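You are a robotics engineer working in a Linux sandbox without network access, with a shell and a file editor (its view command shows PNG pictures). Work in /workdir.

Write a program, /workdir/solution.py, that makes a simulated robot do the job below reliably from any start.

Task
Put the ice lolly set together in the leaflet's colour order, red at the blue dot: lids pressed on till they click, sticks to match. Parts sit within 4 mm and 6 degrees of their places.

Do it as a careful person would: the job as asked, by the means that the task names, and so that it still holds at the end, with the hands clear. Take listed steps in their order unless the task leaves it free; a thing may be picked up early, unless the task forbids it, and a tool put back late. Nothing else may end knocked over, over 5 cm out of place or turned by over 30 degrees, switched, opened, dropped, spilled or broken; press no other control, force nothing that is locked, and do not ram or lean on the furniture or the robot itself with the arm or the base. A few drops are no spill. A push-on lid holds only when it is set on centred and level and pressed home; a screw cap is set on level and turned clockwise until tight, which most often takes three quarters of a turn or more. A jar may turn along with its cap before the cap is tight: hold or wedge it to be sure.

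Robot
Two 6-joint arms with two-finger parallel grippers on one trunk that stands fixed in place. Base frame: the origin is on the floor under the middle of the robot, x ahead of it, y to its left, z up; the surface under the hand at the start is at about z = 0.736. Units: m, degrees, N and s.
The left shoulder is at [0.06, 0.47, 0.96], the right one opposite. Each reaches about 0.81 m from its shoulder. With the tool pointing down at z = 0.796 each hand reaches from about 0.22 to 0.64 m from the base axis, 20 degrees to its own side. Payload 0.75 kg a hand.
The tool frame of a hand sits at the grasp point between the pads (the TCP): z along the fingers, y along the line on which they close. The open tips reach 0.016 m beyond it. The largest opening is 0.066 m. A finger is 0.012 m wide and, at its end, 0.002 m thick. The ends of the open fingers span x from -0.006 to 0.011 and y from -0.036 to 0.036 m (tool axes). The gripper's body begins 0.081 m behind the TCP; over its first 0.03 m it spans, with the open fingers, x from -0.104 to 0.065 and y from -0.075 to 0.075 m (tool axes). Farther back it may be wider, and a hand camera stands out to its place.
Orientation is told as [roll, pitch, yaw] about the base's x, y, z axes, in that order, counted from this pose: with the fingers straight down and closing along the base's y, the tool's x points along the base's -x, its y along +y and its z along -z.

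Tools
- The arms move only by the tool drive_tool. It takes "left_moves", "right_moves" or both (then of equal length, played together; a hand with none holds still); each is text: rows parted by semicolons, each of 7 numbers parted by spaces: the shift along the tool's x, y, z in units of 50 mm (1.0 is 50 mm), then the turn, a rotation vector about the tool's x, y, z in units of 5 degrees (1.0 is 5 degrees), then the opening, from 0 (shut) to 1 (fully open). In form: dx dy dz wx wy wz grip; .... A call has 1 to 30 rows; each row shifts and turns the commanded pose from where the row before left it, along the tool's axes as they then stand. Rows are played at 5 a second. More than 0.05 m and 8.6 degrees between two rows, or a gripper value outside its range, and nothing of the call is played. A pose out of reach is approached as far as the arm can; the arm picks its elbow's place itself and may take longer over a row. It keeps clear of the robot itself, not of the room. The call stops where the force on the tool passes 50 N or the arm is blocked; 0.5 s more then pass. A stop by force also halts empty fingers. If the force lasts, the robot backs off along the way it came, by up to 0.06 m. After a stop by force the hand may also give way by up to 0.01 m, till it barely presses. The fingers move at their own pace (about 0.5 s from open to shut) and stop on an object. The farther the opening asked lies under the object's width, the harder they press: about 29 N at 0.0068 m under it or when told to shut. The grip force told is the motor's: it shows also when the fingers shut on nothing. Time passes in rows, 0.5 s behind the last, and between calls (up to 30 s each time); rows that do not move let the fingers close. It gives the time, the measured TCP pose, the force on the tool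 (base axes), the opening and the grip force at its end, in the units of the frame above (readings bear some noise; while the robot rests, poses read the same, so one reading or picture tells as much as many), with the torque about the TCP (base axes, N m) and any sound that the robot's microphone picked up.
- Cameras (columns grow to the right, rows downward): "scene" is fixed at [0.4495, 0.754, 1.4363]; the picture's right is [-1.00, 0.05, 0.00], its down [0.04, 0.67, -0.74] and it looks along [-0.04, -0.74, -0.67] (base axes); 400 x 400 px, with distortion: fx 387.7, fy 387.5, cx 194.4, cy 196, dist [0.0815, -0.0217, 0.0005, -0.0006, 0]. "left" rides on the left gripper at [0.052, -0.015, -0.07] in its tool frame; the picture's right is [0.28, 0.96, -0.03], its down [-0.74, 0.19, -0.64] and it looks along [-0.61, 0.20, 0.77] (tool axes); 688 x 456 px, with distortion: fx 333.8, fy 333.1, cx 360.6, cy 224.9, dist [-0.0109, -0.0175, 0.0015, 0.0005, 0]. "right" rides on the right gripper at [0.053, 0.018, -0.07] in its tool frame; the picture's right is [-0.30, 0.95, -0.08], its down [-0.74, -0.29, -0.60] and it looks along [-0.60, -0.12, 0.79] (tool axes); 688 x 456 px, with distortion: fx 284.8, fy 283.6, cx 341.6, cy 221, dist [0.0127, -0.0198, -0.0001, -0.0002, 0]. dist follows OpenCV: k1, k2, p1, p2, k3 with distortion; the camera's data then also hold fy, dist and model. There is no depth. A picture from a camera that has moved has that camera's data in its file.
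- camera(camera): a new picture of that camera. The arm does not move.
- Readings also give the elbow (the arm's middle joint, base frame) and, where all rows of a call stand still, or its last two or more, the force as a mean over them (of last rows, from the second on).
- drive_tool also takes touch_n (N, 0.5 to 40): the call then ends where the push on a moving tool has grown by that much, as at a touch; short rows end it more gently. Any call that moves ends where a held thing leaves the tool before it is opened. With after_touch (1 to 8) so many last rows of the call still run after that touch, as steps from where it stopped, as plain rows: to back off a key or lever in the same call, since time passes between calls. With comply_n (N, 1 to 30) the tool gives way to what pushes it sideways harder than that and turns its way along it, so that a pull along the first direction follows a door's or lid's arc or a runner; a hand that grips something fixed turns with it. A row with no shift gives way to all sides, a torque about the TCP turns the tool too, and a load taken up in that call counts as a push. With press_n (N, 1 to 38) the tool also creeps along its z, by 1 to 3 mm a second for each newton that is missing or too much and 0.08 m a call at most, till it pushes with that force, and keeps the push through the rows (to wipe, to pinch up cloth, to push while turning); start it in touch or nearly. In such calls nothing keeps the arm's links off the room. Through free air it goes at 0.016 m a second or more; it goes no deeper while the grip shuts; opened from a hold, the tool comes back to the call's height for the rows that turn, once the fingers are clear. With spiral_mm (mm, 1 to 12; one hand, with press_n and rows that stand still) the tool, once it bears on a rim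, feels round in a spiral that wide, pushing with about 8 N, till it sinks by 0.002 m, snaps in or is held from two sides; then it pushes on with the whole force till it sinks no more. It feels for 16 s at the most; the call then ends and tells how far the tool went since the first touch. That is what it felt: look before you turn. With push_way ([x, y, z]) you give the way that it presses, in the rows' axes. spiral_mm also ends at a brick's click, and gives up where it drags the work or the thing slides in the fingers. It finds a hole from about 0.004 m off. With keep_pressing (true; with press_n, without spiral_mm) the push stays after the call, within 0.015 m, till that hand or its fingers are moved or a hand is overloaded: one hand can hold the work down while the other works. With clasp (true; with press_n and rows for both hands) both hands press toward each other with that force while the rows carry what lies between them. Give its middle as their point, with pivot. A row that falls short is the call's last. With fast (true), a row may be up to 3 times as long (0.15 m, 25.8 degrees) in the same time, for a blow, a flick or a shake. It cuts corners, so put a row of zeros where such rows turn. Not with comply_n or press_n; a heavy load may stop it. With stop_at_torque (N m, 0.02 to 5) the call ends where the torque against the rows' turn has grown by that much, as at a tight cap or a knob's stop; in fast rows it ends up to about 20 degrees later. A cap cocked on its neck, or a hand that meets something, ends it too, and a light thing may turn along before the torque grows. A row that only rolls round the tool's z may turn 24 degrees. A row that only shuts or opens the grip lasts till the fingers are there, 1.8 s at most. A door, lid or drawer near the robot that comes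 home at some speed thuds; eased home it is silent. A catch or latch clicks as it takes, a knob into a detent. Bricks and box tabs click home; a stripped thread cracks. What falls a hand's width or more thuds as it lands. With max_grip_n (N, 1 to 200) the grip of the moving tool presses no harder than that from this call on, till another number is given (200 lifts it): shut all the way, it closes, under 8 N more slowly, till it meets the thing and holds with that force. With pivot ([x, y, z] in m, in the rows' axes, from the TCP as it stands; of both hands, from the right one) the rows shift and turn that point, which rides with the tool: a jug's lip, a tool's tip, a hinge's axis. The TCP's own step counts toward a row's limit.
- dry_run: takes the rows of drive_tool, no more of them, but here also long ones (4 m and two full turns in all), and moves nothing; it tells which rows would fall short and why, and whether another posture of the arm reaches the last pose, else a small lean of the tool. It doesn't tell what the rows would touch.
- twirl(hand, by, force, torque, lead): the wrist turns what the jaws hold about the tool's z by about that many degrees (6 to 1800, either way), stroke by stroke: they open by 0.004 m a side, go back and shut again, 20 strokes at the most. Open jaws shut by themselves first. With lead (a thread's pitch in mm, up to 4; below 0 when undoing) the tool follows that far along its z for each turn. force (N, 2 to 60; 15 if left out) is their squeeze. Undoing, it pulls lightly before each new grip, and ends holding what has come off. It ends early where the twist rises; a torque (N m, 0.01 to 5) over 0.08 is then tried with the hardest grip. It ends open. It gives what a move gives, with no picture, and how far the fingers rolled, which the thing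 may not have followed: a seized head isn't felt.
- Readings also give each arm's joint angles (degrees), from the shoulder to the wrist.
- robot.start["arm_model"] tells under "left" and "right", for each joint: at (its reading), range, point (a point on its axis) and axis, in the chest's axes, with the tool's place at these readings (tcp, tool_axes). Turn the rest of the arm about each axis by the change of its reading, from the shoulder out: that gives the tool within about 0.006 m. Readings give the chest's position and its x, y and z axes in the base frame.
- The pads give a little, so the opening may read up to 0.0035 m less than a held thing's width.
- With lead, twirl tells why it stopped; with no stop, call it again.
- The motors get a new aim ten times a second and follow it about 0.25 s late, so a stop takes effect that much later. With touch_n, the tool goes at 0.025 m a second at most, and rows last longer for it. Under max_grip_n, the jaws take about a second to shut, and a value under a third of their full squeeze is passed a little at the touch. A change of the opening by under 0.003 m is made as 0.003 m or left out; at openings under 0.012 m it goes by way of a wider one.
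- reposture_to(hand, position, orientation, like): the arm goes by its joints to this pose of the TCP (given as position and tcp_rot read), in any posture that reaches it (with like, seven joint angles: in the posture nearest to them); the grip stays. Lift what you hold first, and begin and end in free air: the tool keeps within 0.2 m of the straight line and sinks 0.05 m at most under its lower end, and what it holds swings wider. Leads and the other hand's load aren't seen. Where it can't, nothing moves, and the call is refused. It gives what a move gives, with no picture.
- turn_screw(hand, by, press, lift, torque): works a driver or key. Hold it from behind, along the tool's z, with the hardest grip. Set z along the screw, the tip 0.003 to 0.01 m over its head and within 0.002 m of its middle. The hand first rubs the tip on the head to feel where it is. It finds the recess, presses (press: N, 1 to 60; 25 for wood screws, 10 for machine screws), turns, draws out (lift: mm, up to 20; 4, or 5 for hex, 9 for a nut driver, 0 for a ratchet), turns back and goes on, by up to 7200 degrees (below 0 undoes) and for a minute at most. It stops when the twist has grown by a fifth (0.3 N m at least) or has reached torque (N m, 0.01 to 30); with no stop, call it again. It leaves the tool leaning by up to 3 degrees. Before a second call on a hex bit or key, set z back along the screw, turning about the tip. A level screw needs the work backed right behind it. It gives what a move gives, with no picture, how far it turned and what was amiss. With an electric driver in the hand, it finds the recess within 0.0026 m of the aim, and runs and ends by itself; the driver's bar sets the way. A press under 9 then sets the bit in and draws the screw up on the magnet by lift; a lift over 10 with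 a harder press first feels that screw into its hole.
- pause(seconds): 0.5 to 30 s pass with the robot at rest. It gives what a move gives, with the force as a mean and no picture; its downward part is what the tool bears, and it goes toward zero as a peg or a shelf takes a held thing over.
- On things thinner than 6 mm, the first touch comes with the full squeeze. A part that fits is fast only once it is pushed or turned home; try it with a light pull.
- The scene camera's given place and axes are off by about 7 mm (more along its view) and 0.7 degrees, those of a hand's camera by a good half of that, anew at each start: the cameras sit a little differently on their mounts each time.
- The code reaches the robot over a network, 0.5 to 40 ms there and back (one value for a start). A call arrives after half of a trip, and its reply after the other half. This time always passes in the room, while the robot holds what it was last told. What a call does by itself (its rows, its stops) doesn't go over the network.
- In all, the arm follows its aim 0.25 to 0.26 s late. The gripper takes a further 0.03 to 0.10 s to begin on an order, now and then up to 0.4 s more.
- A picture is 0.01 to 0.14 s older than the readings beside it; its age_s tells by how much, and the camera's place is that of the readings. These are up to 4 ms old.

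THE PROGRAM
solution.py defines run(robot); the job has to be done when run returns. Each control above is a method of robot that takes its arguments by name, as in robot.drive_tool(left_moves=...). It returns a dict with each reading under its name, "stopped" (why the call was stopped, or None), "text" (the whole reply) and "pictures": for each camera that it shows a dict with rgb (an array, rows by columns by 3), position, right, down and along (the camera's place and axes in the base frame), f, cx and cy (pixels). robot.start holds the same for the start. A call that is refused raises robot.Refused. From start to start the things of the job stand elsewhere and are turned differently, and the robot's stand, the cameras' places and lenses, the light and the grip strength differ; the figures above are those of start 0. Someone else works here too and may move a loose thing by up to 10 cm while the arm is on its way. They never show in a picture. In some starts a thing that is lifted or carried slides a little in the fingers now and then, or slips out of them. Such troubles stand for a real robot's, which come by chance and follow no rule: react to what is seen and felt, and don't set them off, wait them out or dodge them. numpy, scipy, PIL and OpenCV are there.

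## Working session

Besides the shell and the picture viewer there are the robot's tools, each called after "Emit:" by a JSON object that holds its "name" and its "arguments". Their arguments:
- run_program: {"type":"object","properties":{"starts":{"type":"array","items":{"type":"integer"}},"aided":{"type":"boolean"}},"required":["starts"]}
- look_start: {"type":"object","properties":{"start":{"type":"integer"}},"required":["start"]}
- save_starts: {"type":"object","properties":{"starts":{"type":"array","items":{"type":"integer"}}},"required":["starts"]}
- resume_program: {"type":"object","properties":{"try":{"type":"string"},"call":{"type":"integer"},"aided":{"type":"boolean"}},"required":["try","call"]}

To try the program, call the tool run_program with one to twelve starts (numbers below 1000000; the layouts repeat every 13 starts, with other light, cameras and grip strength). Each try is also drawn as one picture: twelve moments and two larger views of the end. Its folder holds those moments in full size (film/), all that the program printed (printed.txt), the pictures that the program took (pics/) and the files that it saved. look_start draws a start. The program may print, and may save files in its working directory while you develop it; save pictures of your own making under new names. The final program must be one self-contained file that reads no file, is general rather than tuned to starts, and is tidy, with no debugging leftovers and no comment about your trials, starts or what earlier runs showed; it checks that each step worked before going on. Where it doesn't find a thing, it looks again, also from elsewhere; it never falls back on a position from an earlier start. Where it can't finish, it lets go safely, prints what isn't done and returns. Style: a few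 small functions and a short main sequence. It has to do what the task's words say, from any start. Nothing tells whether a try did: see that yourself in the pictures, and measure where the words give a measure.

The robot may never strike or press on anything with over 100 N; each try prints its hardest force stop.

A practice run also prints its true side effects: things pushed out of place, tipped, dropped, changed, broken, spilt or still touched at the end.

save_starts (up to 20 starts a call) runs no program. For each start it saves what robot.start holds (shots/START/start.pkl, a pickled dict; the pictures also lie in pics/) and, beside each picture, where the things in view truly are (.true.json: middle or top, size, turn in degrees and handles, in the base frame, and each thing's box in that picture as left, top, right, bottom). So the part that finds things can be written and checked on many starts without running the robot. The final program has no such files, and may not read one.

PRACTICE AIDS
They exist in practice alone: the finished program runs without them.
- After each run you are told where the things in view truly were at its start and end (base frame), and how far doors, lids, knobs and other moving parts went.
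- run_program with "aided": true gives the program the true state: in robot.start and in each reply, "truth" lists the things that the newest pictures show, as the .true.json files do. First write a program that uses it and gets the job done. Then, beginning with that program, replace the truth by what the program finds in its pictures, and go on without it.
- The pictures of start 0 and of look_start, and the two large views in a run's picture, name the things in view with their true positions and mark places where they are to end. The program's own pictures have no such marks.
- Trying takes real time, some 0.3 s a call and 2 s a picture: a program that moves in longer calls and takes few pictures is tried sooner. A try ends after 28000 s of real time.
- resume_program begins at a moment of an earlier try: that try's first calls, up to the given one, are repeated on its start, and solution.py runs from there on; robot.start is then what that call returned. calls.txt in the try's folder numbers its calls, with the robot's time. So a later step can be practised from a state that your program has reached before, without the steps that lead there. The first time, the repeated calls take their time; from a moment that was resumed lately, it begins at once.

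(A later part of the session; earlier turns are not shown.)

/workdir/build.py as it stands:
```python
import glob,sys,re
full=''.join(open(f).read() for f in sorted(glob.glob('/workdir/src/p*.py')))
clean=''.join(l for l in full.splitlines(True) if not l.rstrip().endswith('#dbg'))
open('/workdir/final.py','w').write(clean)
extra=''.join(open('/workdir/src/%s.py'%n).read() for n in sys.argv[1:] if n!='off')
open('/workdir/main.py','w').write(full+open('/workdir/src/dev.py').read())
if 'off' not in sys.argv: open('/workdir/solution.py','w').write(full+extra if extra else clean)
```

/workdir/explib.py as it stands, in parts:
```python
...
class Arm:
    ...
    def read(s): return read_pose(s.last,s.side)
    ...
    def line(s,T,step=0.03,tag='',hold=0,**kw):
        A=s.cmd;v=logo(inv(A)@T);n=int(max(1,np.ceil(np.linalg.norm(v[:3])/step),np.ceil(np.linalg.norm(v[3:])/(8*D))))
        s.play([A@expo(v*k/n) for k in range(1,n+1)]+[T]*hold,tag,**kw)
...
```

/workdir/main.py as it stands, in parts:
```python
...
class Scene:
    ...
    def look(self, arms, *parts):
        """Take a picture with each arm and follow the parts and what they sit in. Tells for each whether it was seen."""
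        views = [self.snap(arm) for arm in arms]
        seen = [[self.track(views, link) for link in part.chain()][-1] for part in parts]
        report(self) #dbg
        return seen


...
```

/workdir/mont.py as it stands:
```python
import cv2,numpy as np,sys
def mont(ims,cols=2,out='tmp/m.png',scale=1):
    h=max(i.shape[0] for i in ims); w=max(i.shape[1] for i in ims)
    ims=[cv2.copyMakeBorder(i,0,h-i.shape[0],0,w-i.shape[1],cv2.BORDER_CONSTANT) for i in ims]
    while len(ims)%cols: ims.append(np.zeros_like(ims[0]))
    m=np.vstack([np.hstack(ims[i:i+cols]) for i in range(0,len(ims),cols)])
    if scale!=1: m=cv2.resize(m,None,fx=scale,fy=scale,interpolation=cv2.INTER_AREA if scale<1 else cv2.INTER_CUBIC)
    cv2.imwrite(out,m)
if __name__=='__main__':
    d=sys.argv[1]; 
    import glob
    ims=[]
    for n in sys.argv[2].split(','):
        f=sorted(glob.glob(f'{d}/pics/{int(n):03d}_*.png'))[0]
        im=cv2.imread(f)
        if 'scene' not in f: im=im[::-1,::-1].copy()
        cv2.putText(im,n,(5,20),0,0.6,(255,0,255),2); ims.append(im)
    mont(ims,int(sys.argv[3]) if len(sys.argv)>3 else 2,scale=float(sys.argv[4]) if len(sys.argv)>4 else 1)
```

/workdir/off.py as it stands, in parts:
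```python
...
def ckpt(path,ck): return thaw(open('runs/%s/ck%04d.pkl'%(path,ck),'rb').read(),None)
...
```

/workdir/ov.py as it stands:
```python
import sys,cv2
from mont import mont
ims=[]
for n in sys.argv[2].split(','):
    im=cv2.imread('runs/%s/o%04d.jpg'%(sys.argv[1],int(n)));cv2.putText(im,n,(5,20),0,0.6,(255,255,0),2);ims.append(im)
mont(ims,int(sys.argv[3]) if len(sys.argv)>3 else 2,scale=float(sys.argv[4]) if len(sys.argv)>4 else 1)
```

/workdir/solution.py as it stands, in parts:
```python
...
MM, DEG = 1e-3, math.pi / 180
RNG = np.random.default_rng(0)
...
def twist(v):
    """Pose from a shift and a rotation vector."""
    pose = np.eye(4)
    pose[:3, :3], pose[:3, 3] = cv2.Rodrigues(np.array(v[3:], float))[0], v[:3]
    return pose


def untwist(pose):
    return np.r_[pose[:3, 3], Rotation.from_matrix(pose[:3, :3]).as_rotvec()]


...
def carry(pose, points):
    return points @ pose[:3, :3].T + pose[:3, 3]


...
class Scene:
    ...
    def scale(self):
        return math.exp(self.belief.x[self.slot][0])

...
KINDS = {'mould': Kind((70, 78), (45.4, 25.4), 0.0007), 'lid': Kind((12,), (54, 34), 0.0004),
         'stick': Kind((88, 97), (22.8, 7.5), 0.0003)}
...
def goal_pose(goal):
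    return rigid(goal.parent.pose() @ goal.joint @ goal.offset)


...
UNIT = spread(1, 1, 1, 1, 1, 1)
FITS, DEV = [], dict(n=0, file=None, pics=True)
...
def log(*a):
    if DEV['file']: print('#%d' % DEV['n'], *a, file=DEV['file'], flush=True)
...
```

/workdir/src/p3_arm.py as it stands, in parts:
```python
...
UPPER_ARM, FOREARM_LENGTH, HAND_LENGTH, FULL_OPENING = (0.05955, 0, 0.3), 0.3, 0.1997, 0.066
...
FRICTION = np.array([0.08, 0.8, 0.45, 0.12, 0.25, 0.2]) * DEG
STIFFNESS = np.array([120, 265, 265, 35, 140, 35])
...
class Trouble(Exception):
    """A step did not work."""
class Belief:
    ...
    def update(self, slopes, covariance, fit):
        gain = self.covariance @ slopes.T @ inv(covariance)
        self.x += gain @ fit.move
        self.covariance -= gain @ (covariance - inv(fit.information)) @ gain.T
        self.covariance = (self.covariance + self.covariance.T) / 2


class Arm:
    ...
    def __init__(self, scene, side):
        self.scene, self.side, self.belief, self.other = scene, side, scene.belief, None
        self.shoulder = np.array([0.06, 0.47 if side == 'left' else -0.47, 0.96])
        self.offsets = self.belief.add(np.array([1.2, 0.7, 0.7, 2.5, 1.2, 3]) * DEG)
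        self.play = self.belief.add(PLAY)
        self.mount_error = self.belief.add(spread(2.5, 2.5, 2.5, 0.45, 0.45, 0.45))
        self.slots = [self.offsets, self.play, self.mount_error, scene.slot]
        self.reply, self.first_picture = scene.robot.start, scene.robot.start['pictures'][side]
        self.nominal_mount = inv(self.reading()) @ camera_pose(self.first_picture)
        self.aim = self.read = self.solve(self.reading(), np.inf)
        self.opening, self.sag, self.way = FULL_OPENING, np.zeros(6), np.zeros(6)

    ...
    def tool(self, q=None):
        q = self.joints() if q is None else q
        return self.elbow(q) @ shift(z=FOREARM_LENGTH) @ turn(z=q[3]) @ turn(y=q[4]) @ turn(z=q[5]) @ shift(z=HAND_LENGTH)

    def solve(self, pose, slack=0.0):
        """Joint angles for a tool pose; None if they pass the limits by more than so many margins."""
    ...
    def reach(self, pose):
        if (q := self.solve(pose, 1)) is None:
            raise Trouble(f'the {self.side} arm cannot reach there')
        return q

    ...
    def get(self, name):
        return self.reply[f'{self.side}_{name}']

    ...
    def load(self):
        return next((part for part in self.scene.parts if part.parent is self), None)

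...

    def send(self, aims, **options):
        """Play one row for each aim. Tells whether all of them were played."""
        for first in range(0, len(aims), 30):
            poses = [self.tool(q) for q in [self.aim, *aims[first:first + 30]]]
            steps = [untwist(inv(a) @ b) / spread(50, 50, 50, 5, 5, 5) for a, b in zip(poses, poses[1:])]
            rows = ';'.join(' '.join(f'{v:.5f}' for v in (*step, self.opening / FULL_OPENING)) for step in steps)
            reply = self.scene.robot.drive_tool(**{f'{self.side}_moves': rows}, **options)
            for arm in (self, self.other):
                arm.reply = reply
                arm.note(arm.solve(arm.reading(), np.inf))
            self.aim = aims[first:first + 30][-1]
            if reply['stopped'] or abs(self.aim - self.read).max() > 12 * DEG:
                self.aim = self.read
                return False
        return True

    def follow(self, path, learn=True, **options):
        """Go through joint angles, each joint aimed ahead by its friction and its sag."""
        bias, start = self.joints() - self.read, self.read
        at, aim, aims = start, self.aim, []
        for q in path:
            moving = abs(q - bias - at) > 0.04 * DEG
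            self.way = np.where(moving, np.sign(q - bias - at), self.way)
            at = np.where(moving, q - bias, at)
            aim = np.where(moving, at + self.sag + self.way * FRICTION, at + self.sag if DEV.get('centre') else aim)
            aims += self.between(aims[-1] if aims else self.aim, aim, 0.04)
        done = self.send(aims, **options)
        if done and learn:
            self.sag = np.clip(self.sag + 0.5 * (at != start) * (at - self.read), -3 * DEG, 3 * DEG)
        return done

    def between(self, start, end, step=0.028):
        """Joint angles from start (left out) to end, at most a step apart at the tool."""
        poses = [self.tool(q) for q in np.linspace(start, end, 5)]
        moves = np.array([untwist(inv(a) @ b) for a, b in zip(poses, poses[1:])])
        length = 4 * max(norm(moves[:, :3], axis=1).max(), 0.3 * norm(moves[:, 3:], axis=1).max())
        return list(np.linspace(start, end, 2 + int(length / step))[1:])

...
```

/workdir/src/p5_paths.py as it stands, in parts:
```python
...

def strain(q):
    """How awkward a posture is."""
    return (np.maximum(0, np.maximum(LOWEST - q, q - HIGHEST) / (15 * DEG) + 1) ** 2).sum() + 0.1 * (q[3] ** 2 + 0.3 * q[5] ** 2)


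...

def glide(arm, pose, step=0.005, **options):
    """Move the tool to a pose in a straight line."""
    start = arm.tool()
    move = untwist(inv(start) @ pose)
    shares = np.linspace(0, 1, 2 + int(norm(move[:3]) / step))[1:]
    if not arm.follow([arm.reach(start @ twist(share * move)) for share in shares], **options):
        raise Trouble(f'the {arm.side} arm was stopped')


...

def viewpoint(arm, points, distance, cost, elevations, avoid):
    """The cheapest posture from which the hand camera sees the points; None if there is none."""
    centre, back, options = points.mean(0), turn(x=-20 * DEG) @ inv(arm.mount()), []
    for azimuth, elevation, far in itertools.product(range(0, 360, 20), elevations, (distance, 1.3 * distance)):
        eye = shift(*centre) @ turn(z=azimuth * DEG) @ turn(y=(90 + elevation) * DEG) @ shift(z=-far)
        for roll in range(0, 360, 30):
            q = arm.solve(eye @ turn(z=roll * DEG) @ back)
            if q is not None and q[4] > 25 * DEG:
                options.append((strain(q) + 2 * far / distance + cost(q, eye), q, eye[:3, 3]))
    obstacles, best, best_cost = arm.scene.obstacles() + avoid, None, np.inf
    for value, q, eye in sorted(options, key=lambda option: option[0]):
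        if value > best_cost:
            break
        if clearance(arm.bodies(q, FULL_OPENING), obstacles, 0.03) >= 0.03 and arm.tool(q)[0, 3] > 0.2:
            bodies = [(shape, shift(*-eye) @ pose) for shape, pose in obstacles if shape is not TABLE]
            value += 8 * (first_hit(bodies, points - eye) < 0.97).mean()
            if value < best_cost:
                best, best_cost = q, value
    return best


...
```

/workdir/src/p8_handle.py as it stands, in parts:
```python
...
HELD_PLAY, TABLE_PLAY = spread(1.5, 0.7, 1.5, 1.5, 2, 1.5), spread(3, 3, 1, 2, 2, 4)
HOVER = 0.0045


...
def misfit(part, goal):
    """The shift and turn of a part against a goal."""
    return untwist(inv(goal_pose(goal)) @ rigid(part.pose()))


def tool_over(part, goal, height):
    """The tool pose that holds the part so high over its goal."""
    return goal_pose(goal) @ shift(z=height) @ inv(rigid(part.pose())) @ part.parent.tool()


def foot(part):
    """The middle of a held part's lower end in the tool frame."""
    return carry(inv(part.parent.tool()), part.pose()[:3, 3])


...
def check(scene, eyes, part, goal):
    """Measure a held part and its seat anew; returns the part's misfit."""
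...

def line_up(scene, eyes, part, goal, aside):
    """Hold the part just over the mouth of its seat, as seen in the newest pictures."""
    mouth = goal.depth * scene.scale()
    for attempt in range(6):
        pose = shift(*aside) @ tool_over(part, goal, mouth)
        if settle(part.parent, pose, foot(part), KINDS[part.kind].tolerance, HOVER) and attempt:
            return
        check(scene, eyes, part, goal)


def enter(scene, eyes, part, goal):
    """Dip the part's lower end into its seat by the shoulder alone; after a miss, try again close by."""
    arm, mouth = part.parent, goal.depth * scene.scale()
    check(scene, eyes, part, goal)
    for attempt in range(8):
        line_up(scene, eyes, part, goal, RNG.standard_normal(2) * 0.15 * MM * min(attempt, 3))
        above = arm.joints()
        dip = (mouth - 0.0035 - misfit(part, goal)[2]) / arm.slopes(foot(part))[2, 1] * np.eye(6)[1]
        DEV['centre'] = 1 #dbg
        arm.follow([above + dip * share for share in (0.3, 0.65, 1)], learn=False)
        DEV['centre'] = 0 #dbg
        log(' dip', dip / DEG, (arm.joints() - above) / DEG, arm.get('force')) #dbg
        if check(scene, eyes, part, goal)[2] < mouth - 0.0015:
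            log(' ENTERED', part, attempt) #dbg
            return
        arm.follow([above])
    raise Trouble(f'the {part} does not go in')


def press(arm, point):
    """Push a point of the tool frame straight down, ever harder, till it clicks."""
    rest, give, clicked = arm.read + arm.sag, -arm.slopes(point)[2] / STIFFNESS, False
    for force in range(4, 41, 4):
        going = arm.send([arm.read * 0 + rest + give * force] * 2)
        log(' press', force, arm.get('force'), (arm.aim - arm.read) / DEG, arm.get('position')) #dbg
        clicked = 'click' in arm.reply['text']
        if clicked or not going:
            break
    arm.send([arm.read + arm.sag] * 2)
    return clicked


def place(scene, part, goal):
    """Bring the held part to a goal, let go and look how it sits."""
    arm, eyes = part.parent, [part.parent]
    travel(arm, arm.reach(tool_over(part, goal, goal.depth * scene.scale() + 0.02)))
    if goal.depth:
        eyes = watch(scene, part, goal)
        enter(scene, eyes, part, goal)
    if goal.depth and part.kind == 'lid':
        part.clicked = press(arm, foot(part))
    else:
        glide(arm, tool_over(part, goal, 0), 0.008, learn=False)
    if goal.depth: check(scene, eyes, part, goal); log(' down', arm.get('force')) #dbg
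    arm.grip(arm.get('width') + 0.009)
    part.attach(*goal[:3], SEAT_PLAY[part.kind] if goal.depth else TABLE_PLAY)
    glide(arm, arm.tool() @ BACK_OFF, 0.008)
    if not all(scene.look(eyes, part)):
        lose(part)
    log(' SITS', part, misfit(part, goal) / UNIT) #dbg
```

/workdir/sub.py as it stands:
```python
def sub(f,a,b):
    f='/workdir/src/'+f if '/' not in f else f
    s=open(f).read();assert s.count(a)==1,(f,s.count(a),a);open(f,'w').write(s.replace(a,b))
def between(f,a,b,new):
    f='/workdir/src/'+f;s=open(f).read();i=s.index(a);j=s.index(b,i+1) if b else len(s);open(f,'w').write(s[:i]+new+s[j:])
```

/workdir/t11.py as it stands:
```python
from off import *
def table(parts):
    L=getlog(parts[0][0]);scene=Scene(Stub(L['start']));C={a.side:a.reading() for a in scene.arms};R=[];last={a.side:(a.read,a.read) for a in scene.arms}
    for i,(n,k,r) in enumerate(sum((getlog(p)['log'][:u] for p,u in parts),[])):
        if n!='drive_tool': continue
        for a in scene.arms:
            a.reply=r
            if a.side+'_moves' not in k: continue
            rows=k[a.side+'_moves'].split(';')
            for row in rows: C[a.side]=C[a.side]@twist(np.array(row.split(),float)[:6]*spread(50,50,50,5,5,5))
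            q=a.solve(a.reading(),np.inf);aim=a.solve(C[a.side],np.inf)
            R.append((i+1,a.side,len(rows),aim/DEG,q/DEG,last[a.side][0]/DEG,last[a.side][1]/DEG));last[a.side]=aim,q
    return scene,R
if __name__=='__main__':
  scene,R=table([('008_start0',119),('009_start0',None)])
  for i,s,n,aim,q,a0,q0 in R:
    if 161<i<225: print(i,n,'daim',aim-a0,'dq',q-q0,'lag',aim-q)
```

```bash
cd /workdir && head -3 runs/012_start0/log.txt runs/009_start0/log.txt | cut -c1-150; cat > t12.py <<'E'
from t11 import *
scene,R=table([('008_start0',119),('009_start0',344-119),('012_start0',None)])
for i,s,n,aim,q,a0,q0 in R:
    if 400<i<449: print(i,n,'daim',aim-a0,'dq',q-q0,'lag',aim-q)
print(q)
E
python3 t12.py
```

```text
==> runs/012_start0/log.txt <==
#344 CHECKPOINT cpu 0 None None
#344 MOVE white mould ls-4 white stand
#347   pic 347 l mould:0.97/1/150 mould:0.96/0/148

==> runs/009_start0/log.txt <==
#119 CHECKPOINT cpu 0 None None
#119 MOVE white mould ls+12 white stand
#122   pic 122 l mould:0.91/6/239 mould:0.91/1/239
401 1 daim [ 0.28  1.44 -0.03  1.31 -2.20 -1.10] dq [ 0.05  1.53  0.09  0.71 -1.72 -0.27] lag [ 0.18  0.02  0.62  0.84 -1.04 -1.06]
402 1 daim [ 0.13  0.24 -1.51  0.35 -0.00 -0.30] dq [ 0.31  0.58 -1.65  0.24 -0.32 -0.21] lag [ 0.00 -0.31  0.76  0.95 -0.72 -1.15]
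403 1 daim [ 0.13 -2.03  1.74 -0.00 -0.00  0.00] dq [ 0.18  0.05 -0.03  0.06 -0.24  0.18] lag [-0.05 -2.39  2.52  0.89 -0.48 -1.33]
404 1 daim [-0.00 -0.48  0.98 -0.00  0.00  0.00] dq [ 0.04 -0.45  2.02  0.21 -0.14 -0.34] lag [-0.09 -2.42  1.49  0.68 -0.35 -0.99]
405 1 daim [-0.16 -0.32 -0.00 -0.00  0.00  0.00] dq [ 0.00 -0.12  0.01  0.13  0.25 -0.27] lag [-0.25 -2.61  1.48  0.55 -0.60 -0.72]
406 1 daim [-0.09  0.01 -1.06  0.00 -0.00 -0.00] dq [-0.08 -0.17 -0.23  0.12 -0.13 -0.03] lag [-0.25 -2.44  0.66  0.43 -0.47 -0.70]
409 1 daim [ 0.32 -0.31  1.42  0.00 -0.94 -0.00] dq [-0.02 -0.21  0.41 -0.25 -0.75  0.04] lag [ 0.09 -2.54  1.66  0.68 -0.66 -0.74]
410 1 daim [ 0.14 -0.00  0.00  0.00 -0.00 -0.00] dq [ 0.17 -0.39  0.74  0.21 -0.35 -0.24] lag [ 0.06 -2.15  0.92  0.47 -0.31 -0.50]
411 1 daim [ 0.05 -0.00 -0.36  0.00  0.00 -0.00] dq [ 0.02  0.06 -0.07  0.03  0.11  0.06] lag [ 0.09 -2.20  0.64  0.44 -0.42 -0.57]
412 1 daim [ 0.00 -0.00 -0.14 -0.00 -0.00  0.00] dq [ 0.03 -0.41  0.15 -0.02 -0.13 -0.18] lag [ 0.06 -1.79  0.35  0.47 -0.29 -0.39]
413 1 daim [-0.00  1.27 -0.03 -0.00  0.00  0.50] dq [ 0.05 -0.01  0.04 -0.13 -0.00  0.47] lag [ 0.01 -0.51  0.29  0.60 -0.28 -0.36]
414 1 daim [-0.00  0.17 -0.11  0.00 -0.00 -0.00] dq [ 0.01 -0.04 -0.15 -0.07 -0.03  0.10] lag [-0.00 -0.30  0.33  0.66 -0.26 -0.46]
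415 1 daim [ 0.00  0.15 -0.00 -0.00  0.00  0.00] dq [ 0.00  0.07 -0.12  0.09 -0.02 -0.09] lag [-0.00 -0.22  0.46  0.58 -0.24 -0.37]
416 1 daim [-0.21  0.46 -0.56 -0.00  0.65  0.00] dq [-0.01  0.30 -0.46 -0.18  0.33  0.51] lag [-0.20 -0.05  0.35  0.76  0.09 -0.88]
417 1 daim [-0.00  0.01  1.14 -0.00  0.00  0.00] dq [ 0.02  0.09  0.54  0.18  0.27 -0.23] lag [-0.22 -0.14  0.94  0.57 -0.18 -0.65]
418 1 daim [-0.05  0.18 -1.27  0.00 -0.00 -0.00] dq [-0.05  0.44 -1.00  0.04  0.41  0.01] lag [-0.22 -0.41  0.67  0.53 -0.59 -0.66]
419 1 daim [-0.10  0.00 -0.00  0.00  0.00  0.00] dq [-0.01  0.01 -0.13  0.08 -0.21 -0.12] lag [-0.31 -0.42  0.80  0.45 -0.38 -0.54]
420 1 daim [-0.04 -1.62  1.00 -0.00  0.00  0.00] dq [-0.11 -0.38  1.80  0.19 -0.23 -0.26] lag [-0.25 -1.66  0.00  0.26 -0.15 -0.28]
421 1 daim [ 0.28 -0.00 -1.39 -0.45 -0.00 -0.00] dq [-0.01  0.03 -0.98 -0.37  0.07  0.11] lag [ 0.04 -1.69 -0.41  0.17 -0.22 -0.39]
422 1 daim [ 0.00  0.00 -0.09 -0.00  0.00  0.00] dq [ 0.00 -0.02  0.03  0.00 -0.03 -0.07] lag [ 0.04 -1.67 -0.53  0.17 -0.19 -0.32]
423 1 daim [ 0.04  0.00 -0.06  0.00  0.00 -0.00] dq [ 0.02 -0.09 -0.09  0.02 -0.20 -0.08] lag [ 0.06 -1.58 -0.50  0.15  0.02 -0.24]
424 1 daim [ 0.06  1.56  0.00  0.00 -0.00 -0.00] dq [ 0.03  0.02 -0.08 -0.08 -0.04  0.23] lag [ 0.08 -0.04 -0.42  0.23  0.06 -0.47]
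425 1 daim [ 0.04  0.00  1.12 -0.00  0.00  0.00] dq [ 0.05  0.17 -0.39 -0.27  0.59  0.22] lag [ 0.07 -0.21  1.09  0.50 -0.53 -0.69]
426 1 daim [-0.21  0.25 -0.00  0.00 -0.00 -0.00] dq [-0.01  0.13  0.20  0.18 -0.02 -0.45] lag [-0.12 -0.08  0.88  0.31 -0.52 -0.24]
427 1 daim [-0.03 -0.00  0.00  0.00 -0.00 -0.00] dq [ 0.02 -0.04  0.38 -0.05 -0.24  0.22] lag [-0.18 -0.05  0.51  0.36 -0.28 -0.46]
428 1 daim [-0.00 -0.00 -0.92  0.00  0.00  0.00] dq [-0.06  0.14 -0.72  0.20  0.14 -0.21] lag [-0.12 -0.19  0.30  0.16 -0.41 -0.25]
429 1 daim [ 0.00 -1.65  1.05 -0.00  0.00  0.00] dq [-0.02  0.02  0.92  0.18 -0.10 -0.55] lag [-0.10 -1.86  0.43 -0.02 -0.32  0.30]
430 1 daim [-0.00 -0.11 -1.06 -0.00  0.00  0.04] dq [ 0.02 -0.36  0.19  0.06 -0.16  0.07] lag [-0.12 -1.61 -0.82 -0.08 -0.16  0.27]
431 1 daim [-0.00  0.00 -0.13 -0.00  0.00  0.36] dq [-0.02 -0.04 -0.03  0.05 -0.02  0.12] lag [-0.11 -1.57 -0.91 -0.14 -0.13  0.51]
432 1 daim [ 0.22  0.00 -0.29 -0.18  0.00  0.30] dq [ 0.01  0.05 -0.74 -0.26  0.03  0.52] lag [ 0.10 -1.62 -0.46 -0.06 -0.16  0.29]
433 1 daim [ 0.00 -0.00  1.09 -0.00 -0.00  0.00] dq [ 0.03 -0.03  0.00 -0.33 -0.04  0.26] lag [ 0.07 -1.59  0.63  0.27 -0.12  0.03]
434 1 daim [ 0.03  0.00  0.13 -0.00  0.00  0.00] dq [-0.05  0.02  0.34  0.23  0.04 -0.09] lag [ 0.15 -1.61  0.41  0.04 -0.15  0.12]
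435 1 daim [ 0.01 -0.00  0.00  0.00  0.00  0.00] dq [ 0.02 -0.06  0.13  0.01 -0.13  0.03] lag [ 0.14 -1.54  0.29  0.03 -0.02  0.09]
436 1 daim [ 0.04 -0.00  0.00  0.00 -0.00 -0.00] dq [0.00 0.00 0.00 0.00 0.00 0.00] lag [ 0.17 -1.54  0.29  0.03 -0.02  0.09]
437 1 daim [ 0.03 -0.00  0.00  0.00 -0.00 -0.00] dq [ 0.08  0.12 -0.00  0.06  0.20 -0.00] lag [ 0.12 -1.66  0.29 -0.03 -0.22  0.09]
438 1 daim [-0.22 -0.00 -0.97  0.00 -0.00 -0.00] dq [ 0.03 -0.11 -0.74 -0.22  0.16  0.23] lag [-0.12 -1.55  0.06  0.19 -0.38 -0.14]
439 1 daim [-0.04  1.68  0.97 -0.00  0.00  0.00] dq [-0.00  0.05  0.77  0.28 -0.31 -0.30] lag [-0.16  0.07  0.26 -0.09 -0.08  0.16]
440 1 daim [-0.03 -0.00  0.00  0.00 -0.00 -0.00] dq [-0.02 -0.05  0.31  0.08 -0.10 -0.15] lag [-0.18  0.12 -0.05 -0.17  0.02  0.31]
441 1 daim [-0.02  0.00 -0.65  0.00  0.00 -0.00] dq [-0.06  0.05 -0.13 -0.07  0.04  0.19] lag [-0.15  0.07 -0.56 -0.09 -0.02  0.12]
442 1 daim [-0.00  0.00 -0.13 -0.00  0.00  0.00] dq [ 0.01 -0.03 -0.00 -0.06 -0.06  0.12] lag [-0.15  0.10 -0.70 -0.04  0.04 -0.00]
443 1 daim [ 0.00  0.00 -0.05 -0.00  0.00  0.00] dq [0.00 0.00 0.00 0.00 0.00 0.00] lag [-0.15  0.10 -0.75 -0.04  0.04 -0.00]
444 1 daim [ 0.00 -0.00 -0.08  0.00 -0.00 -0.00] dq [-0.01 -0.01 -0.39 -0.27 -0.02  0.53] lag [-0.14  0.11 -0.44  0.23  0.06 -0.53]
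445 1 daim [ 0.23  0.00  1.01 -0.00  0.00 -0.37] dq [ 0.01  0.11 -0.09 -0.16  0.26 -0.38] lag [ 0.08 -0.00  0.66  0.39 -0.20 -0.52]
446 1 daim [ 0.01  0.00 -0.00 -0.00 -0.00  0.00] dq [ 0.07 -0.05  0.35 -0.05 -0.14  0.03] lag [ 0.02  0.05  0.31  0.44 -0.06 -0.55]
447 1 daim [ 0.00  0.00 -0.92 -0.00  0.00  0.00] dq [ 0.05 -0.00 -0.20 -0.07 -0.02  0.26] lag [-0.04  0.05 -0.41  0.51 -0.04 -0.81]
448 1 daim [ 0.00  0.00  0.00  0.00  0.00 -0.18] dq [-0.01  0.02 -0.05  0.00  0.05 -0.49] lag [-0.03  0.03 -0.36  0.51 -0.09 -0.50]
[ 57.77  60.71  44.44  51.18  45.70 -73.15]
```

```bash
cd /workdir && python3 ov.py 012_start0 407,408 && cat truth.py && python3 -c "
import json
d=json.load(open('shots/0/pics/000_scene.true.json'))
for t in (d if isinstance(d,list) else d.get('things',d)): print(json.dumps(t)[:330])
" | head -20
```

```text
import json
def things(s):
    th={}
    for k in (s,s+13):
      for c in ['scene','left','right']:
        try: J=json.load(open(f'shots/{k}/pics/000_{c}.true.json'))['things']
        except FileNotFoundError: continue
        for t in J: th.setdefault((t['name'],) if 'mould' not in t['name'] else (t['name'],round(t['centre'][0],3),t['yaw']),t)
    return list(th.values())
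{"name": "lolly stand", "centre": [0.361, 0.069, 0.763], "size": [0.31, 0.085, 0.053], "yaw": -76.0, "tilt": 0, "foot_top_z": [0.736, 0.79], "box": [185, 167, 258, 273]}
{"name": "lolly mould", "centre": [0.496, 0.402, 0.782], "size": [0.049, 0.028, 0.09], "yaw": -5.0, "tilt": 0, "foot_top_z": [0.736, 0.827], "box": [145, 319, 175, 359]}
{"name": "red lolly stick", "centre": [0.548, 0.163, 0.802], "size": [0.025, 0.009, 0.115], "yaw": -91.0, "tilt": 2, "foot_top_z": [0.745, 0.86], "box": [133, 213, 141, 244]}
{"name": "lolly mould", "centre": [0.576, 0.262, 0.782], "size": [0.049, 0.028, 0.09], "yaw": 148.0, "tilt": 0, "foot_top_z": [0.736, 0.827], "box": [106, 254, 136, 298]}
{"name": "yellow lolly stick", "centre": [0.546, 0.057, 0.802], "size": [0.025, 0.009, 0.115], "yaw": -91.0, "tilt": 2, "foot_top_z": [0.745, 0.86], "box": [137, 181, 145, 211]}
{"name": "lolly mould", "centre": [0.395, 0.359, 0.782], "size": [0.049, 0.028, 0.09], "yaw": -9.0, "tilt": 0, "foot_top_z": [0.736, 0.827], "box": [203, 294, 231, 334]}
{"name": "green lolly stick", "centre": [0.545, 0.004, 0.802], "size": [0.025, 0.009, 0.115], "yaw": -91.0, "tilt": 2, "foot_top_z": [0.745, 0.86], "box": [139, 167, 145, 197]}
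{"name": "lolly mould", "centre": [0.481, 0.313, 0.782], "size": [0.049, 0.028, 0.09], "yaw": 172.0, "tilt": 0, "foot_top_z": [0.736, 0.827], "box": [154, 275, 182, 314]}
{"name": "blue lolly stick", "centre": [0.547, 0.11, 0.802], "size": [0.025, 0.009, 0.115], "yaw": -91.0, "tilt": 2, "foot_top_z": [0.745, 0.86], "box": [135, 197, 143, 227]}
{"name": "red drip lid", "centre": [0.505, -0.21, 0.745], "size": [0.057, 0.036, 0.018], "yaw": 46.0, "tilt": 0, "foot_top_z": [0.736, 0.754], "box": [150, 146, 172, 163]}
{"name": "yellow drip lid", "centre": [0.301, -0.084, 0.745], "size": [0.057, 0.036, 0.018], "yaw": -168.0, "tilt": 0, "foot_top_z": [0.736, 0.754], "box": [225, 172, 246, 185]}
{"name": "green drip lid", "centre": [0.376, -0.219, 0.745], "size": [0.057, 0.036, 0.018], "yaw": -9.0, "tilt": 0, "foot_top_z": [0.736, 0.754], "box": [194, 146, 213, 157]}
{"name": "blue drip lid", "centre": [0.556, -0.083, 0.745], "size": [0.057, 0.036, 0.018], "yaw": 3.0, "tilt": 0, "foot_top_z": [0.736, 0.754], "box": [131, 176, 154, 188]}
{"name": "stick holder", "centre": [0.545, 0.083, 0.757], "size": [0.213, 0.064, 0.04], "yaw": -91.0, "tilt": 0, "foot_top_z": [0.736, 0.777], "box": [126, 188, 158, 262]}
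```

View /workdir/tmp/m.png

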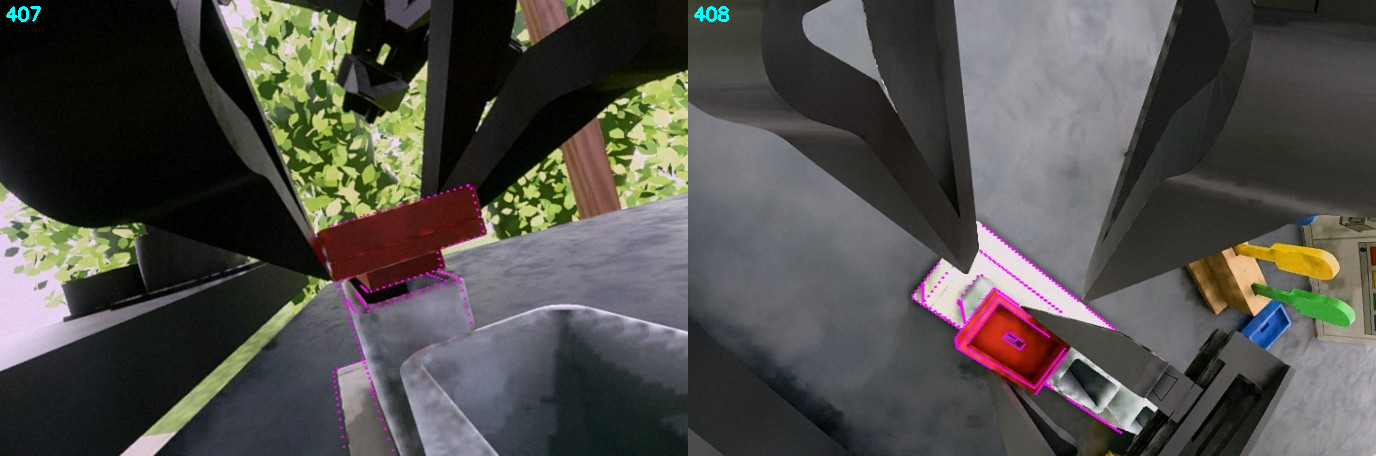

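```bash
cd /workdir
cat > e1.py <<'E'
from sub import *
between('p3_arm.py','    def follow(','    def between(','''    def follow(self, path, learn=True):
        """Go through joint angles, each moving joint aimed ahead by its friction and its sag."""
        bias, start = self.joints() - self.read, self.read
        at, aim, aims = start, self.aim, []
        for q in path:
            moving = abs(q - bias - at) > 0.1 * FRICTION + 0.01 * DEG
            aim = np.where(moving, q - bias + self.sag + np.sign(q - bias - at) * FRICTION, aim)
            at = np.where(moving, q - bias, at)
            aims += self.between(aims[-1] if aims else self.aim, aim, 0.04)
        done = self.send(aims)
        if done and learn:
            self.sag = np.clip(self.sag + 0.5 * (at != start) * (at - self.read), -3 * DEG, 3 * DEG)
        return done

    def relax(self, lean=0):
        """Aim each joint at where it stands, so that friction holds it; with lean, just short of moving that way."""
        self.send(self.between(self.aim, self.read + self.sag + np.multiply(lean, FRICTION), 0.04))

''')
sub('p3_arm.py',"self.opening, self.sag, self.way = FULL_OPENING, np.zeros(6), np.zeros(6)","self.opening, self.sag = FULL_OPENING, np.zeros(6)")
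sub('p3_arm.py',"def send(self, aims, **options):","def send(self, aims):")
sub('p3_arm.py',": rows}, **options)",": rows})")
between('p5_paths.py','def glide(','def viewpoint(','''def glide(arm, pose, step=0.005, learn=True):
    """Move the tool to a pose in a straight line."""
    start = arm.tool()
    move = untwist(inv(start) @ pose)
    shares = np.linspace(0, 1, 2 + int(norm(move[:3]) / step))[1:]
    if not arm.follow([arm.reach(start @ twist(share * move)) for share in shares], learn):
        raise Trouble(f'the {arm.side} arm was stopped')


def settle(arm, pose, point, tolerance, leeway=0.0015):
    """Nudge the sticky joints till a point (tool frame) is near where the pose puts it; leeway is for its height."""
    for attempt in range(12):
        q, slopes, error = arm.joints(), arm.slopes(point), carry(pose, point) - carry(arm.tool(), point)
        step, patience = arm.reach(pose) - q, 1 + attempt / 8
        step[3:] *= abs(step[3:]) > 0.8 * DEG * patience
        log('   settle', error / MM, step / DEG) #dbg
        if not step[3:].any() and norm(error / (tolerance, tolerance, leeway)) < patience:
            return
        step[:3] = np.linalg.solve(slopes[:, :3], error - slopes[:, 3:] @ step[3:])
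        step[:3] *= abs(step[:3]) * norm(slopes[:, :3], axis=0) > tolerance / 2
        if not arm.follow([q + step]):
            raise Trouble(f'the {arm.side} arm was stopped')


def trim(arm, point, target, tolerance):
    """Sink a point (tool frame) to just over a target, from where the shoulder alone will bring it there.

    Only the light joints steer. Tells whether the point was there already.
    """
    for attempt in range(30):
        slopes, error = arm.slopes(point), target - carry(arm.tool(), point)
        aside = np.eye(3) - np.outer(slopes[:, 1] / slopes[2, 1], (0, 0, 1))
        joints = max(([0, 1, 3], [0, 1, 4]), key=lambda joints: abs(np.linalg.det(slopes[:, joints])))
        step, miss = np.zeros(6), norm(aside @ error)
        log('   trim', error / MM, '%.2f' % (miss / MM)) #dbg
        if error[2] > -0.2 * MM or (miss < tolerance * (1 + attempt / 20) and error[2] > -2 * HOVER):
            return attempt == 0 or error[2] > -0.2 * MM
        step[joints] = np.linalg.solve(slopes[:, joints], error)
        sink = (step[1] + HOVER / slopes[2, 1]) * 0.6 * (error[2] < -2 * HOVER)
        step *= norm(aside @ slopes, axis=0) * abs(step) > 0.6 * tolerance
        step[1] = max(sink, 0)
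        if not arm.follow([arm.joints() + step]):
            raise Trouble(f'the {arm.side} arm was stopped')
    return False


''')
sub('p5_paths.py','def strain(q):','HOVER = 0.0015\n\n\ndef strain(q):')
sub('p8_handle.py','HOVER = 0.0045\n','')
between('p8_handle.py','def line_up(','def place(','''def enter(scene, eyes, part, goal):
    """Dip the part's lower end into its seat by the shoulder alone; after a miss, rise and try again close by."""
    arm, mouth = part.parent, goal.depth * scene.scale()
    for attempt in range(30):
        check(scene, eyes, part, goal)
        settle(arm, tool_over(part, goal, mouth + 0.007), foot(part), 0.002, 0.003)
        arm.relax(0.7 * np.eye(6)[1])
        aside = RNG.standard_normal(2) * 0.03 * MM * min(attempt, 15)
        for _ in range(4):
            log('  pred', misfit(part, goal) / UNIT - (0, 0, mouth / MM, 0, 0, 0)) #dbg
            check(scene, eyes, part, goal)
            if trim(arm, foot(part), carry(goal_pose(goal), np.r_[aside, mouth]), KINDS[part.kind].tolerance):
                break
        above, pre = arm.joints(), misfit(part, goal) / UNIT - (0, 0, mouth / MM, 0, 0, 0)
        down = np.eye(6)[1] / -arm.slopes(foot(part))[2, 1]
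        arm.follow([above + down * (misfit(part, goal)[2] - mouth + 0.004)], learn=False)
        post = misfit(part, goal) / UNIT - (0, 0, mouth / MM, 0, 0, 0) #dbg
        entered = check(scene, eyes, part, goal)[2] < mouth - 0.0015
        log(' PECK', attempt, entered, 'pre', pre, 'read', post[:3], 'seen', misfit(part, goal) / UNIT - (0, 0, mouth / MM, 0, 0, 0), arm.get('force')) #dbg
        if entered and attempt >= DEV.get('pecks', 0):
            log(' ENTERED', part, attempt) #dbg
            return
        arm.follow([arm.joints() + down * (misfit(part, goal)[2] - mouth - 0.008)])
    raise Trouble(f'the {part} does not go in')


def press(arm, point):
    """Push a point of the tool frame straight down, ever harder, till it clicks."""
    rest, give, clicked = arm.read + arm.sag, -arm.slopes(point)[2] / STIFFNESS, False
    for force in range(4, 41, 4):
        going = arm.send(arm.between(arm.aim, rest + give * force, 0.04) + [rest + give * force])
        log(' press', force, arm.get('force'), (arm.aim - arm.read) / DEG, arm.get('position')) #dbg
        clicked = 'click' in arm.reply['text']
        if clicked or not going:
            break
    arm.relax()
    return clicked


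''')
E
python3 e1.py && cat > ck.py <<'E'
# usage: ck.py RUNDIR CALL [parts] [key=value..] -> builds solution.py that resumes from that checkpoint
import sys,base64,zlib,os
d=open('runs/%s/ck%04d.pkl'%(sys.argv[1],int(sys.argv[2])),'rb').read()
open('src/ckpt.py','w').write("CK=%r\nDEV.update(parts=%s,%s)\n"%(base64.b64encode(zlib.compress(d)).decode(),sys.argv[3] if len(sys.argv)>3 else 99,','.join(sys.argv[4:])))
os.system('python3 build.py dev ckpt go')
E
python3 ck.py 012_start0 383 2 pecks=10
```

```text
(no output)
```

Emit:
{"name": "resume_program", "arguments": {"try": "012_start0", "call": 383}}

```text
start 0: the program ran to its end; ended at 661 s after 30 calls; force stops 0; side effects: wj lolly lid red is still touched; picture: runs/013_start0/film.png
truly, at the start (base frame, m): lolly stand middle [0.361, 0.069, 0.763], turned -76.0 degrees; lolly mould middle [0.496, 0.402, 0.782], turned -5.0 degrees; red lolly stick middle [0.548, 0.163, 0.802], turned -91.0 degrees; lolly mould middle [0.576, 0.262, 0.782], turned 148.0 degrees; yellow lolly stick middle [0.546, 0.057, 0.802], turned -91.0 degrees; lolly mould middle [0.395, 0.359, 0.782], turned -9.0 degrees; green lolly stick middle [0.545, 0.004, 0.802], turned -91.0 degrees; lolly mould middle [0.481, 0.313, 0.782], turned 172.0 degrees; blue lolly stick middle [0.547, 0.11, 0.802], turned -91.0 degrees; red drip lid middle [0.505, -0.21, 0.745], turned 46.0 degrees; yellow drip lid middle [0.301, -0.084, 0.745], turned -168.0 degrees; green drip lid middle [0.376, -0.219, 0.745], turned -9.0 degrees; blue drip lid middle [0.556, -0.083, 0.745], turned 3.0 degrees; stick holder middle [0.545, 0.083, 0.757], turned -91.0 degrees
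truly, at the end (base frame, m): lolly stand middle [0.362, 0.069, 0.763], turned -76.0 degrees; lolly mould middle [0.354, 0.104, 0.787], turned -76.0 degrees; red lolly stick middle [0.548, 0.163, 0.802], turned -91.0 degrees; lolly mould middle [0.388, -0.04, 0.787], turned 104.0 degrees; yellow lolly stick middle [0.546, 0.057, 0.802], turned -91.0 degrees; lolly mould middle [0.336, 0.176, 0.787], turned -76.0 degrees; green lolly stick middle [0.545, 0.004, 0.802], turned -91.0 degrees; lolly mould middle [0.371, 0.033, 0.787], turned 104.0 degrees; blue lolly stick middle [0.547, 0.11, 0.802], turned -91.0 degrees; red drip lid middle [0.336, 0.176, 0.836], turned 104.0 degrees; yellow drip lid middle [0.301, -0.084, 0.745], turned -168.0 degrees; green drip lid middle [0.376, -0.219, 0.745], turned -9.0 degrees; blue drip lid middle [0.556, -0.083, 0.745], turned 3.0 degrees; stick holder middle [0.545, 0.083, 0.757], turned -91.0 degrees
CRASH ^^^^^^^^^^^^^^^^^^^^^^
  File "solution.py", line 1201, in check
    raise Trouble(f'the {part if seat_seen else goal.parent} is not to be seen')
<run_path>.Trouble: the white mould is not to be seen
```

```bash
cd /workdir && grep -v '^ ' runs/013_start0/log.txt | tail -28 | cut -c1-200; ls runs/013_start0/o*; python3 ov.py 013_start0 412,413
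```

```text
#391    settle [0.11 0.25 1.44] [-0.09 -0.14  0.06 -0.00  0.00  0.00]
#391  at grasp [ 1.29 -0.10  0.69  0.16  0.25 -0.26]
#392  width 0.0354 0.03598730163671863
#394   pic 394 r lid:0.93/0/59 lid:0.93/0/59
#394  in hand [ 0.79 -0.24  1.18  0.27  0.05  0.21]
#397  observer at 0.22, cos -0.34
#399   pic 398 r stand:- stand:- mould:0.78/8/163 mould:0.79/0/162 lid:0.97/0/58 lid:0.95/0/58
#399   pic 399 l stand:0.80/4/253 stand:0.79/2/253 mould:- mould:- lid:0.95/8/238 lid:0.95/11/238
#399  misfit [-4.93 -0.41 18.00 -0.60 -0.02 -0.09]
#399    settle [ -1.60   4.71 -10.99] [ 0.27  2.35 -2.53 -0.00  0.00  0.00]
#400    settle [-4.54  0.58 -0.56] [ 0.27  0.04 -0.06 -0.00  0.00  0.00]
#401    settle [-4.14  0.64  1.45] [ 0.25 -0.10 -0.19 -0.00  0.00  0.00]
#402    settle [-1.14 -0.49  1.47] [-0.00 -0.06 -0.28 -0.00  0.00  0.00]
#403   pred [ 1.36 -2.64  6.32 -0.45 -0.19 -0.24]
#405   pic 404 r stand:- stand:- mould:0.73/1/117 mould:0.71/0/116 lid:0.97/0/58 lid:0.93/0/56
#405   pic 405 l stand:0.78/1/235 stand:0.77/2/250 mould:- mould:- lid:0.92/3/240 lid:0.92/14/239
#405  misfit [ 1.14 -2.09  6.30 -0.47 -0.11 -0.02]
#405    trim [-1.76 -1.59 -6.31] 1.32
#406    trim [ 3.10 -0.62 -1.15] 3.25
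#407    trim [ 1.90 -1.27 -1.13] 2.29
#408    trim [ 2.24 -1.10 -1.11] 2.53
#409    trim [ 2.36 -0.92 -1.15] 2.58
#410    trim [-0.02  0.60  2.86] 0.34
#413   pic 412 r stand:0.93/0/30 stand:0.96/0/30 mould:0.44/1/49 mould:- lid:0.87/0/40 lid:0.43/0/114
#413   pic 413 l stand:0.76/0/246 stand:0.76/2/242 mould:- mould:- lid:0.89/3/239 lid:0.90/0/240
#413 Traceback (most recent call last):
<run_path>.Trouble: the white mould is not to be seen

runs/013_start0/o0386.jpg
runs/013_start0/o0388.jpg
runs/013_start0/o0394.jpg
runs/013_start0/o0398.jpg
runs/013_start0/o0399.jpg
runs/013_start0/o0404.jpg
runs/013_start0/o0405.jpg
runs/013_start0/o0412.jpg
runs/013_start0/o0413.jpg
```

View /workdir/tmp/m.png

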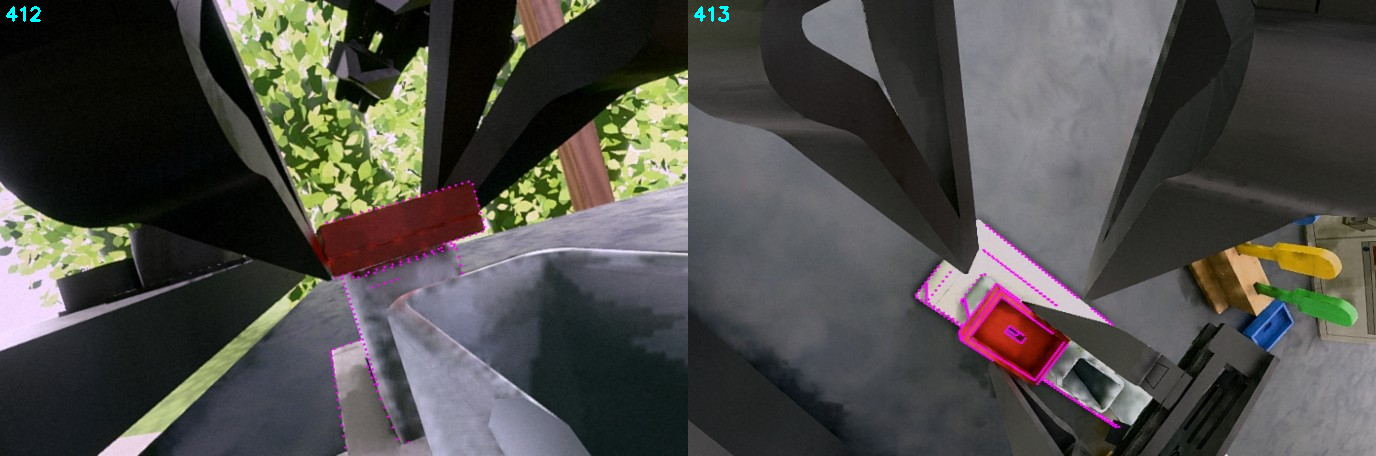

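```bash
cd /workdir && cat > e1.py <<'E'
from sub import *
between('p8_handle.py','def check(','def enter(','''def check(scene, eyes, part, goal):
    """Measure a held part and its seat anew; returns the part's misfit."""
    seat_seen, part_seen = scene.look(eyes, goal.parent, part)
    if not part_seen:
        raise Trouble(f'the {part} is not to be seen')
    log(' misfit', misfit(part, goal) / UNIT - (0, 0, goal.depth * scene.scale() / MM, 0, 0, 0), seat_seen) #dbg
    return misfit(part, goal)


''')
E
python3 e1.py; python3 ck.py 012_start0 383 4 pecks=8
```

```text
(no output)
```

Emit:
{"name": "resume_program", "arguments": {"try": "012_start0", "call": 383}}

```text
start 0: the program ran to its end; ended at 931 s after 430 calls; force stops 1, the hardest at 76 N; side effects: wj lolly lid blue is still touched; picture: runs/014_start0/film.png
truly, at the start (base frame, m): lolly stand middle [0.361, 0.069, 0.763], turned -76.0 degrees; lolly mould middle [0.496, 0.402, 0.782], turned -5.0 degrees; red lolly stick middle [0.548, 0.163, 0.802], turned -91.0 degrees; lolly mould middle [0.576, 0.262, 0.782], turned 148.0 degrees; yellow lolly stick middle [0.546, 0.057, 0.802], turned -91.0 degrees; lolly mould middle [0.395, 0.359, 0.782], turned -9.0 degrees; green lolly stick middle [0.545, 0.004, 0.802], turned -91.0 degrees; lolly mould middle [0.481, 0.313, 0.782], turned 172.0 degrees; blue lolly stick middle [0.547, 0.11, 0.802], turned -91.0 degrees; red drip lid middle [0.505, -0.21, 0.745], turned 46.0 degrees; yellow drip lid middle [0.301, -0.084, 0.745], turned -168.0 degrees; green drip lid middle [0.376, -0.219, 0.745], turned -9.0 degrees; blue drip lid middle [0.556, -0.083, 0.745], turned 3.0 degrees; stick holder middle [0.545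, 0.083, 0.757], turned -91.0 degrees
truly, at the end (base frame, m): lolly stand middle [0.356, 0.056, 0.763], turned -75.0 degrees; lolly mould middle [0.347, 0.091, 0.787], turned -75.0 degrees; red lolly stick middle [0.548, 0.163, 0.802], turned -91.0 degrees; lolly mould middle [0.385, -0.051, 0.787], turned 105.0 degrees; yellow lolly stick middle [0.546, 0.057, 0.802], turned -91.0 degrees; lolly mould middle [0.328, 0.164, 0.787], turned -75.0 degrees; green lolly stick middle [0.545, 0.004, 0.802], turned -91.0 degrees; lolly mould middle [0.366, 0.021, 0.787], turned 105.0 degrees; blue lolly stick middle [0.547, 0.11, 0.802], turned -91.0 degrees; red drip lid middle [0.328, 0.164, 0.835], turned 104.0 degrees; yellow drip lid middle [0.347, 0.091, 0.835], turned -76.0 degrees; green drip lid middle [0.376, -0.219, 0.745], turned -9.0 degrees; blue drip lid middle [0.377, -0.139, 0.748], turned 97.0 degrees; stick holder middle [0.545, 0.083, 0.757], turned -91.0 degrees; leaflet middle [0.774, 0.005, 0.872], turned -105.0 degrees
CRASH ^^^^^^^^^^^^^^^^^^^^^^^^^^^^^^^^^^^^^^^^^^^^^^^^^^^^^^^^^^
  File "solution.py", line 788, in settle
    raise Trouble(f'the {arm.side} arm was stopped')
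<run_path>.Trouble: the right arm was stopped
```

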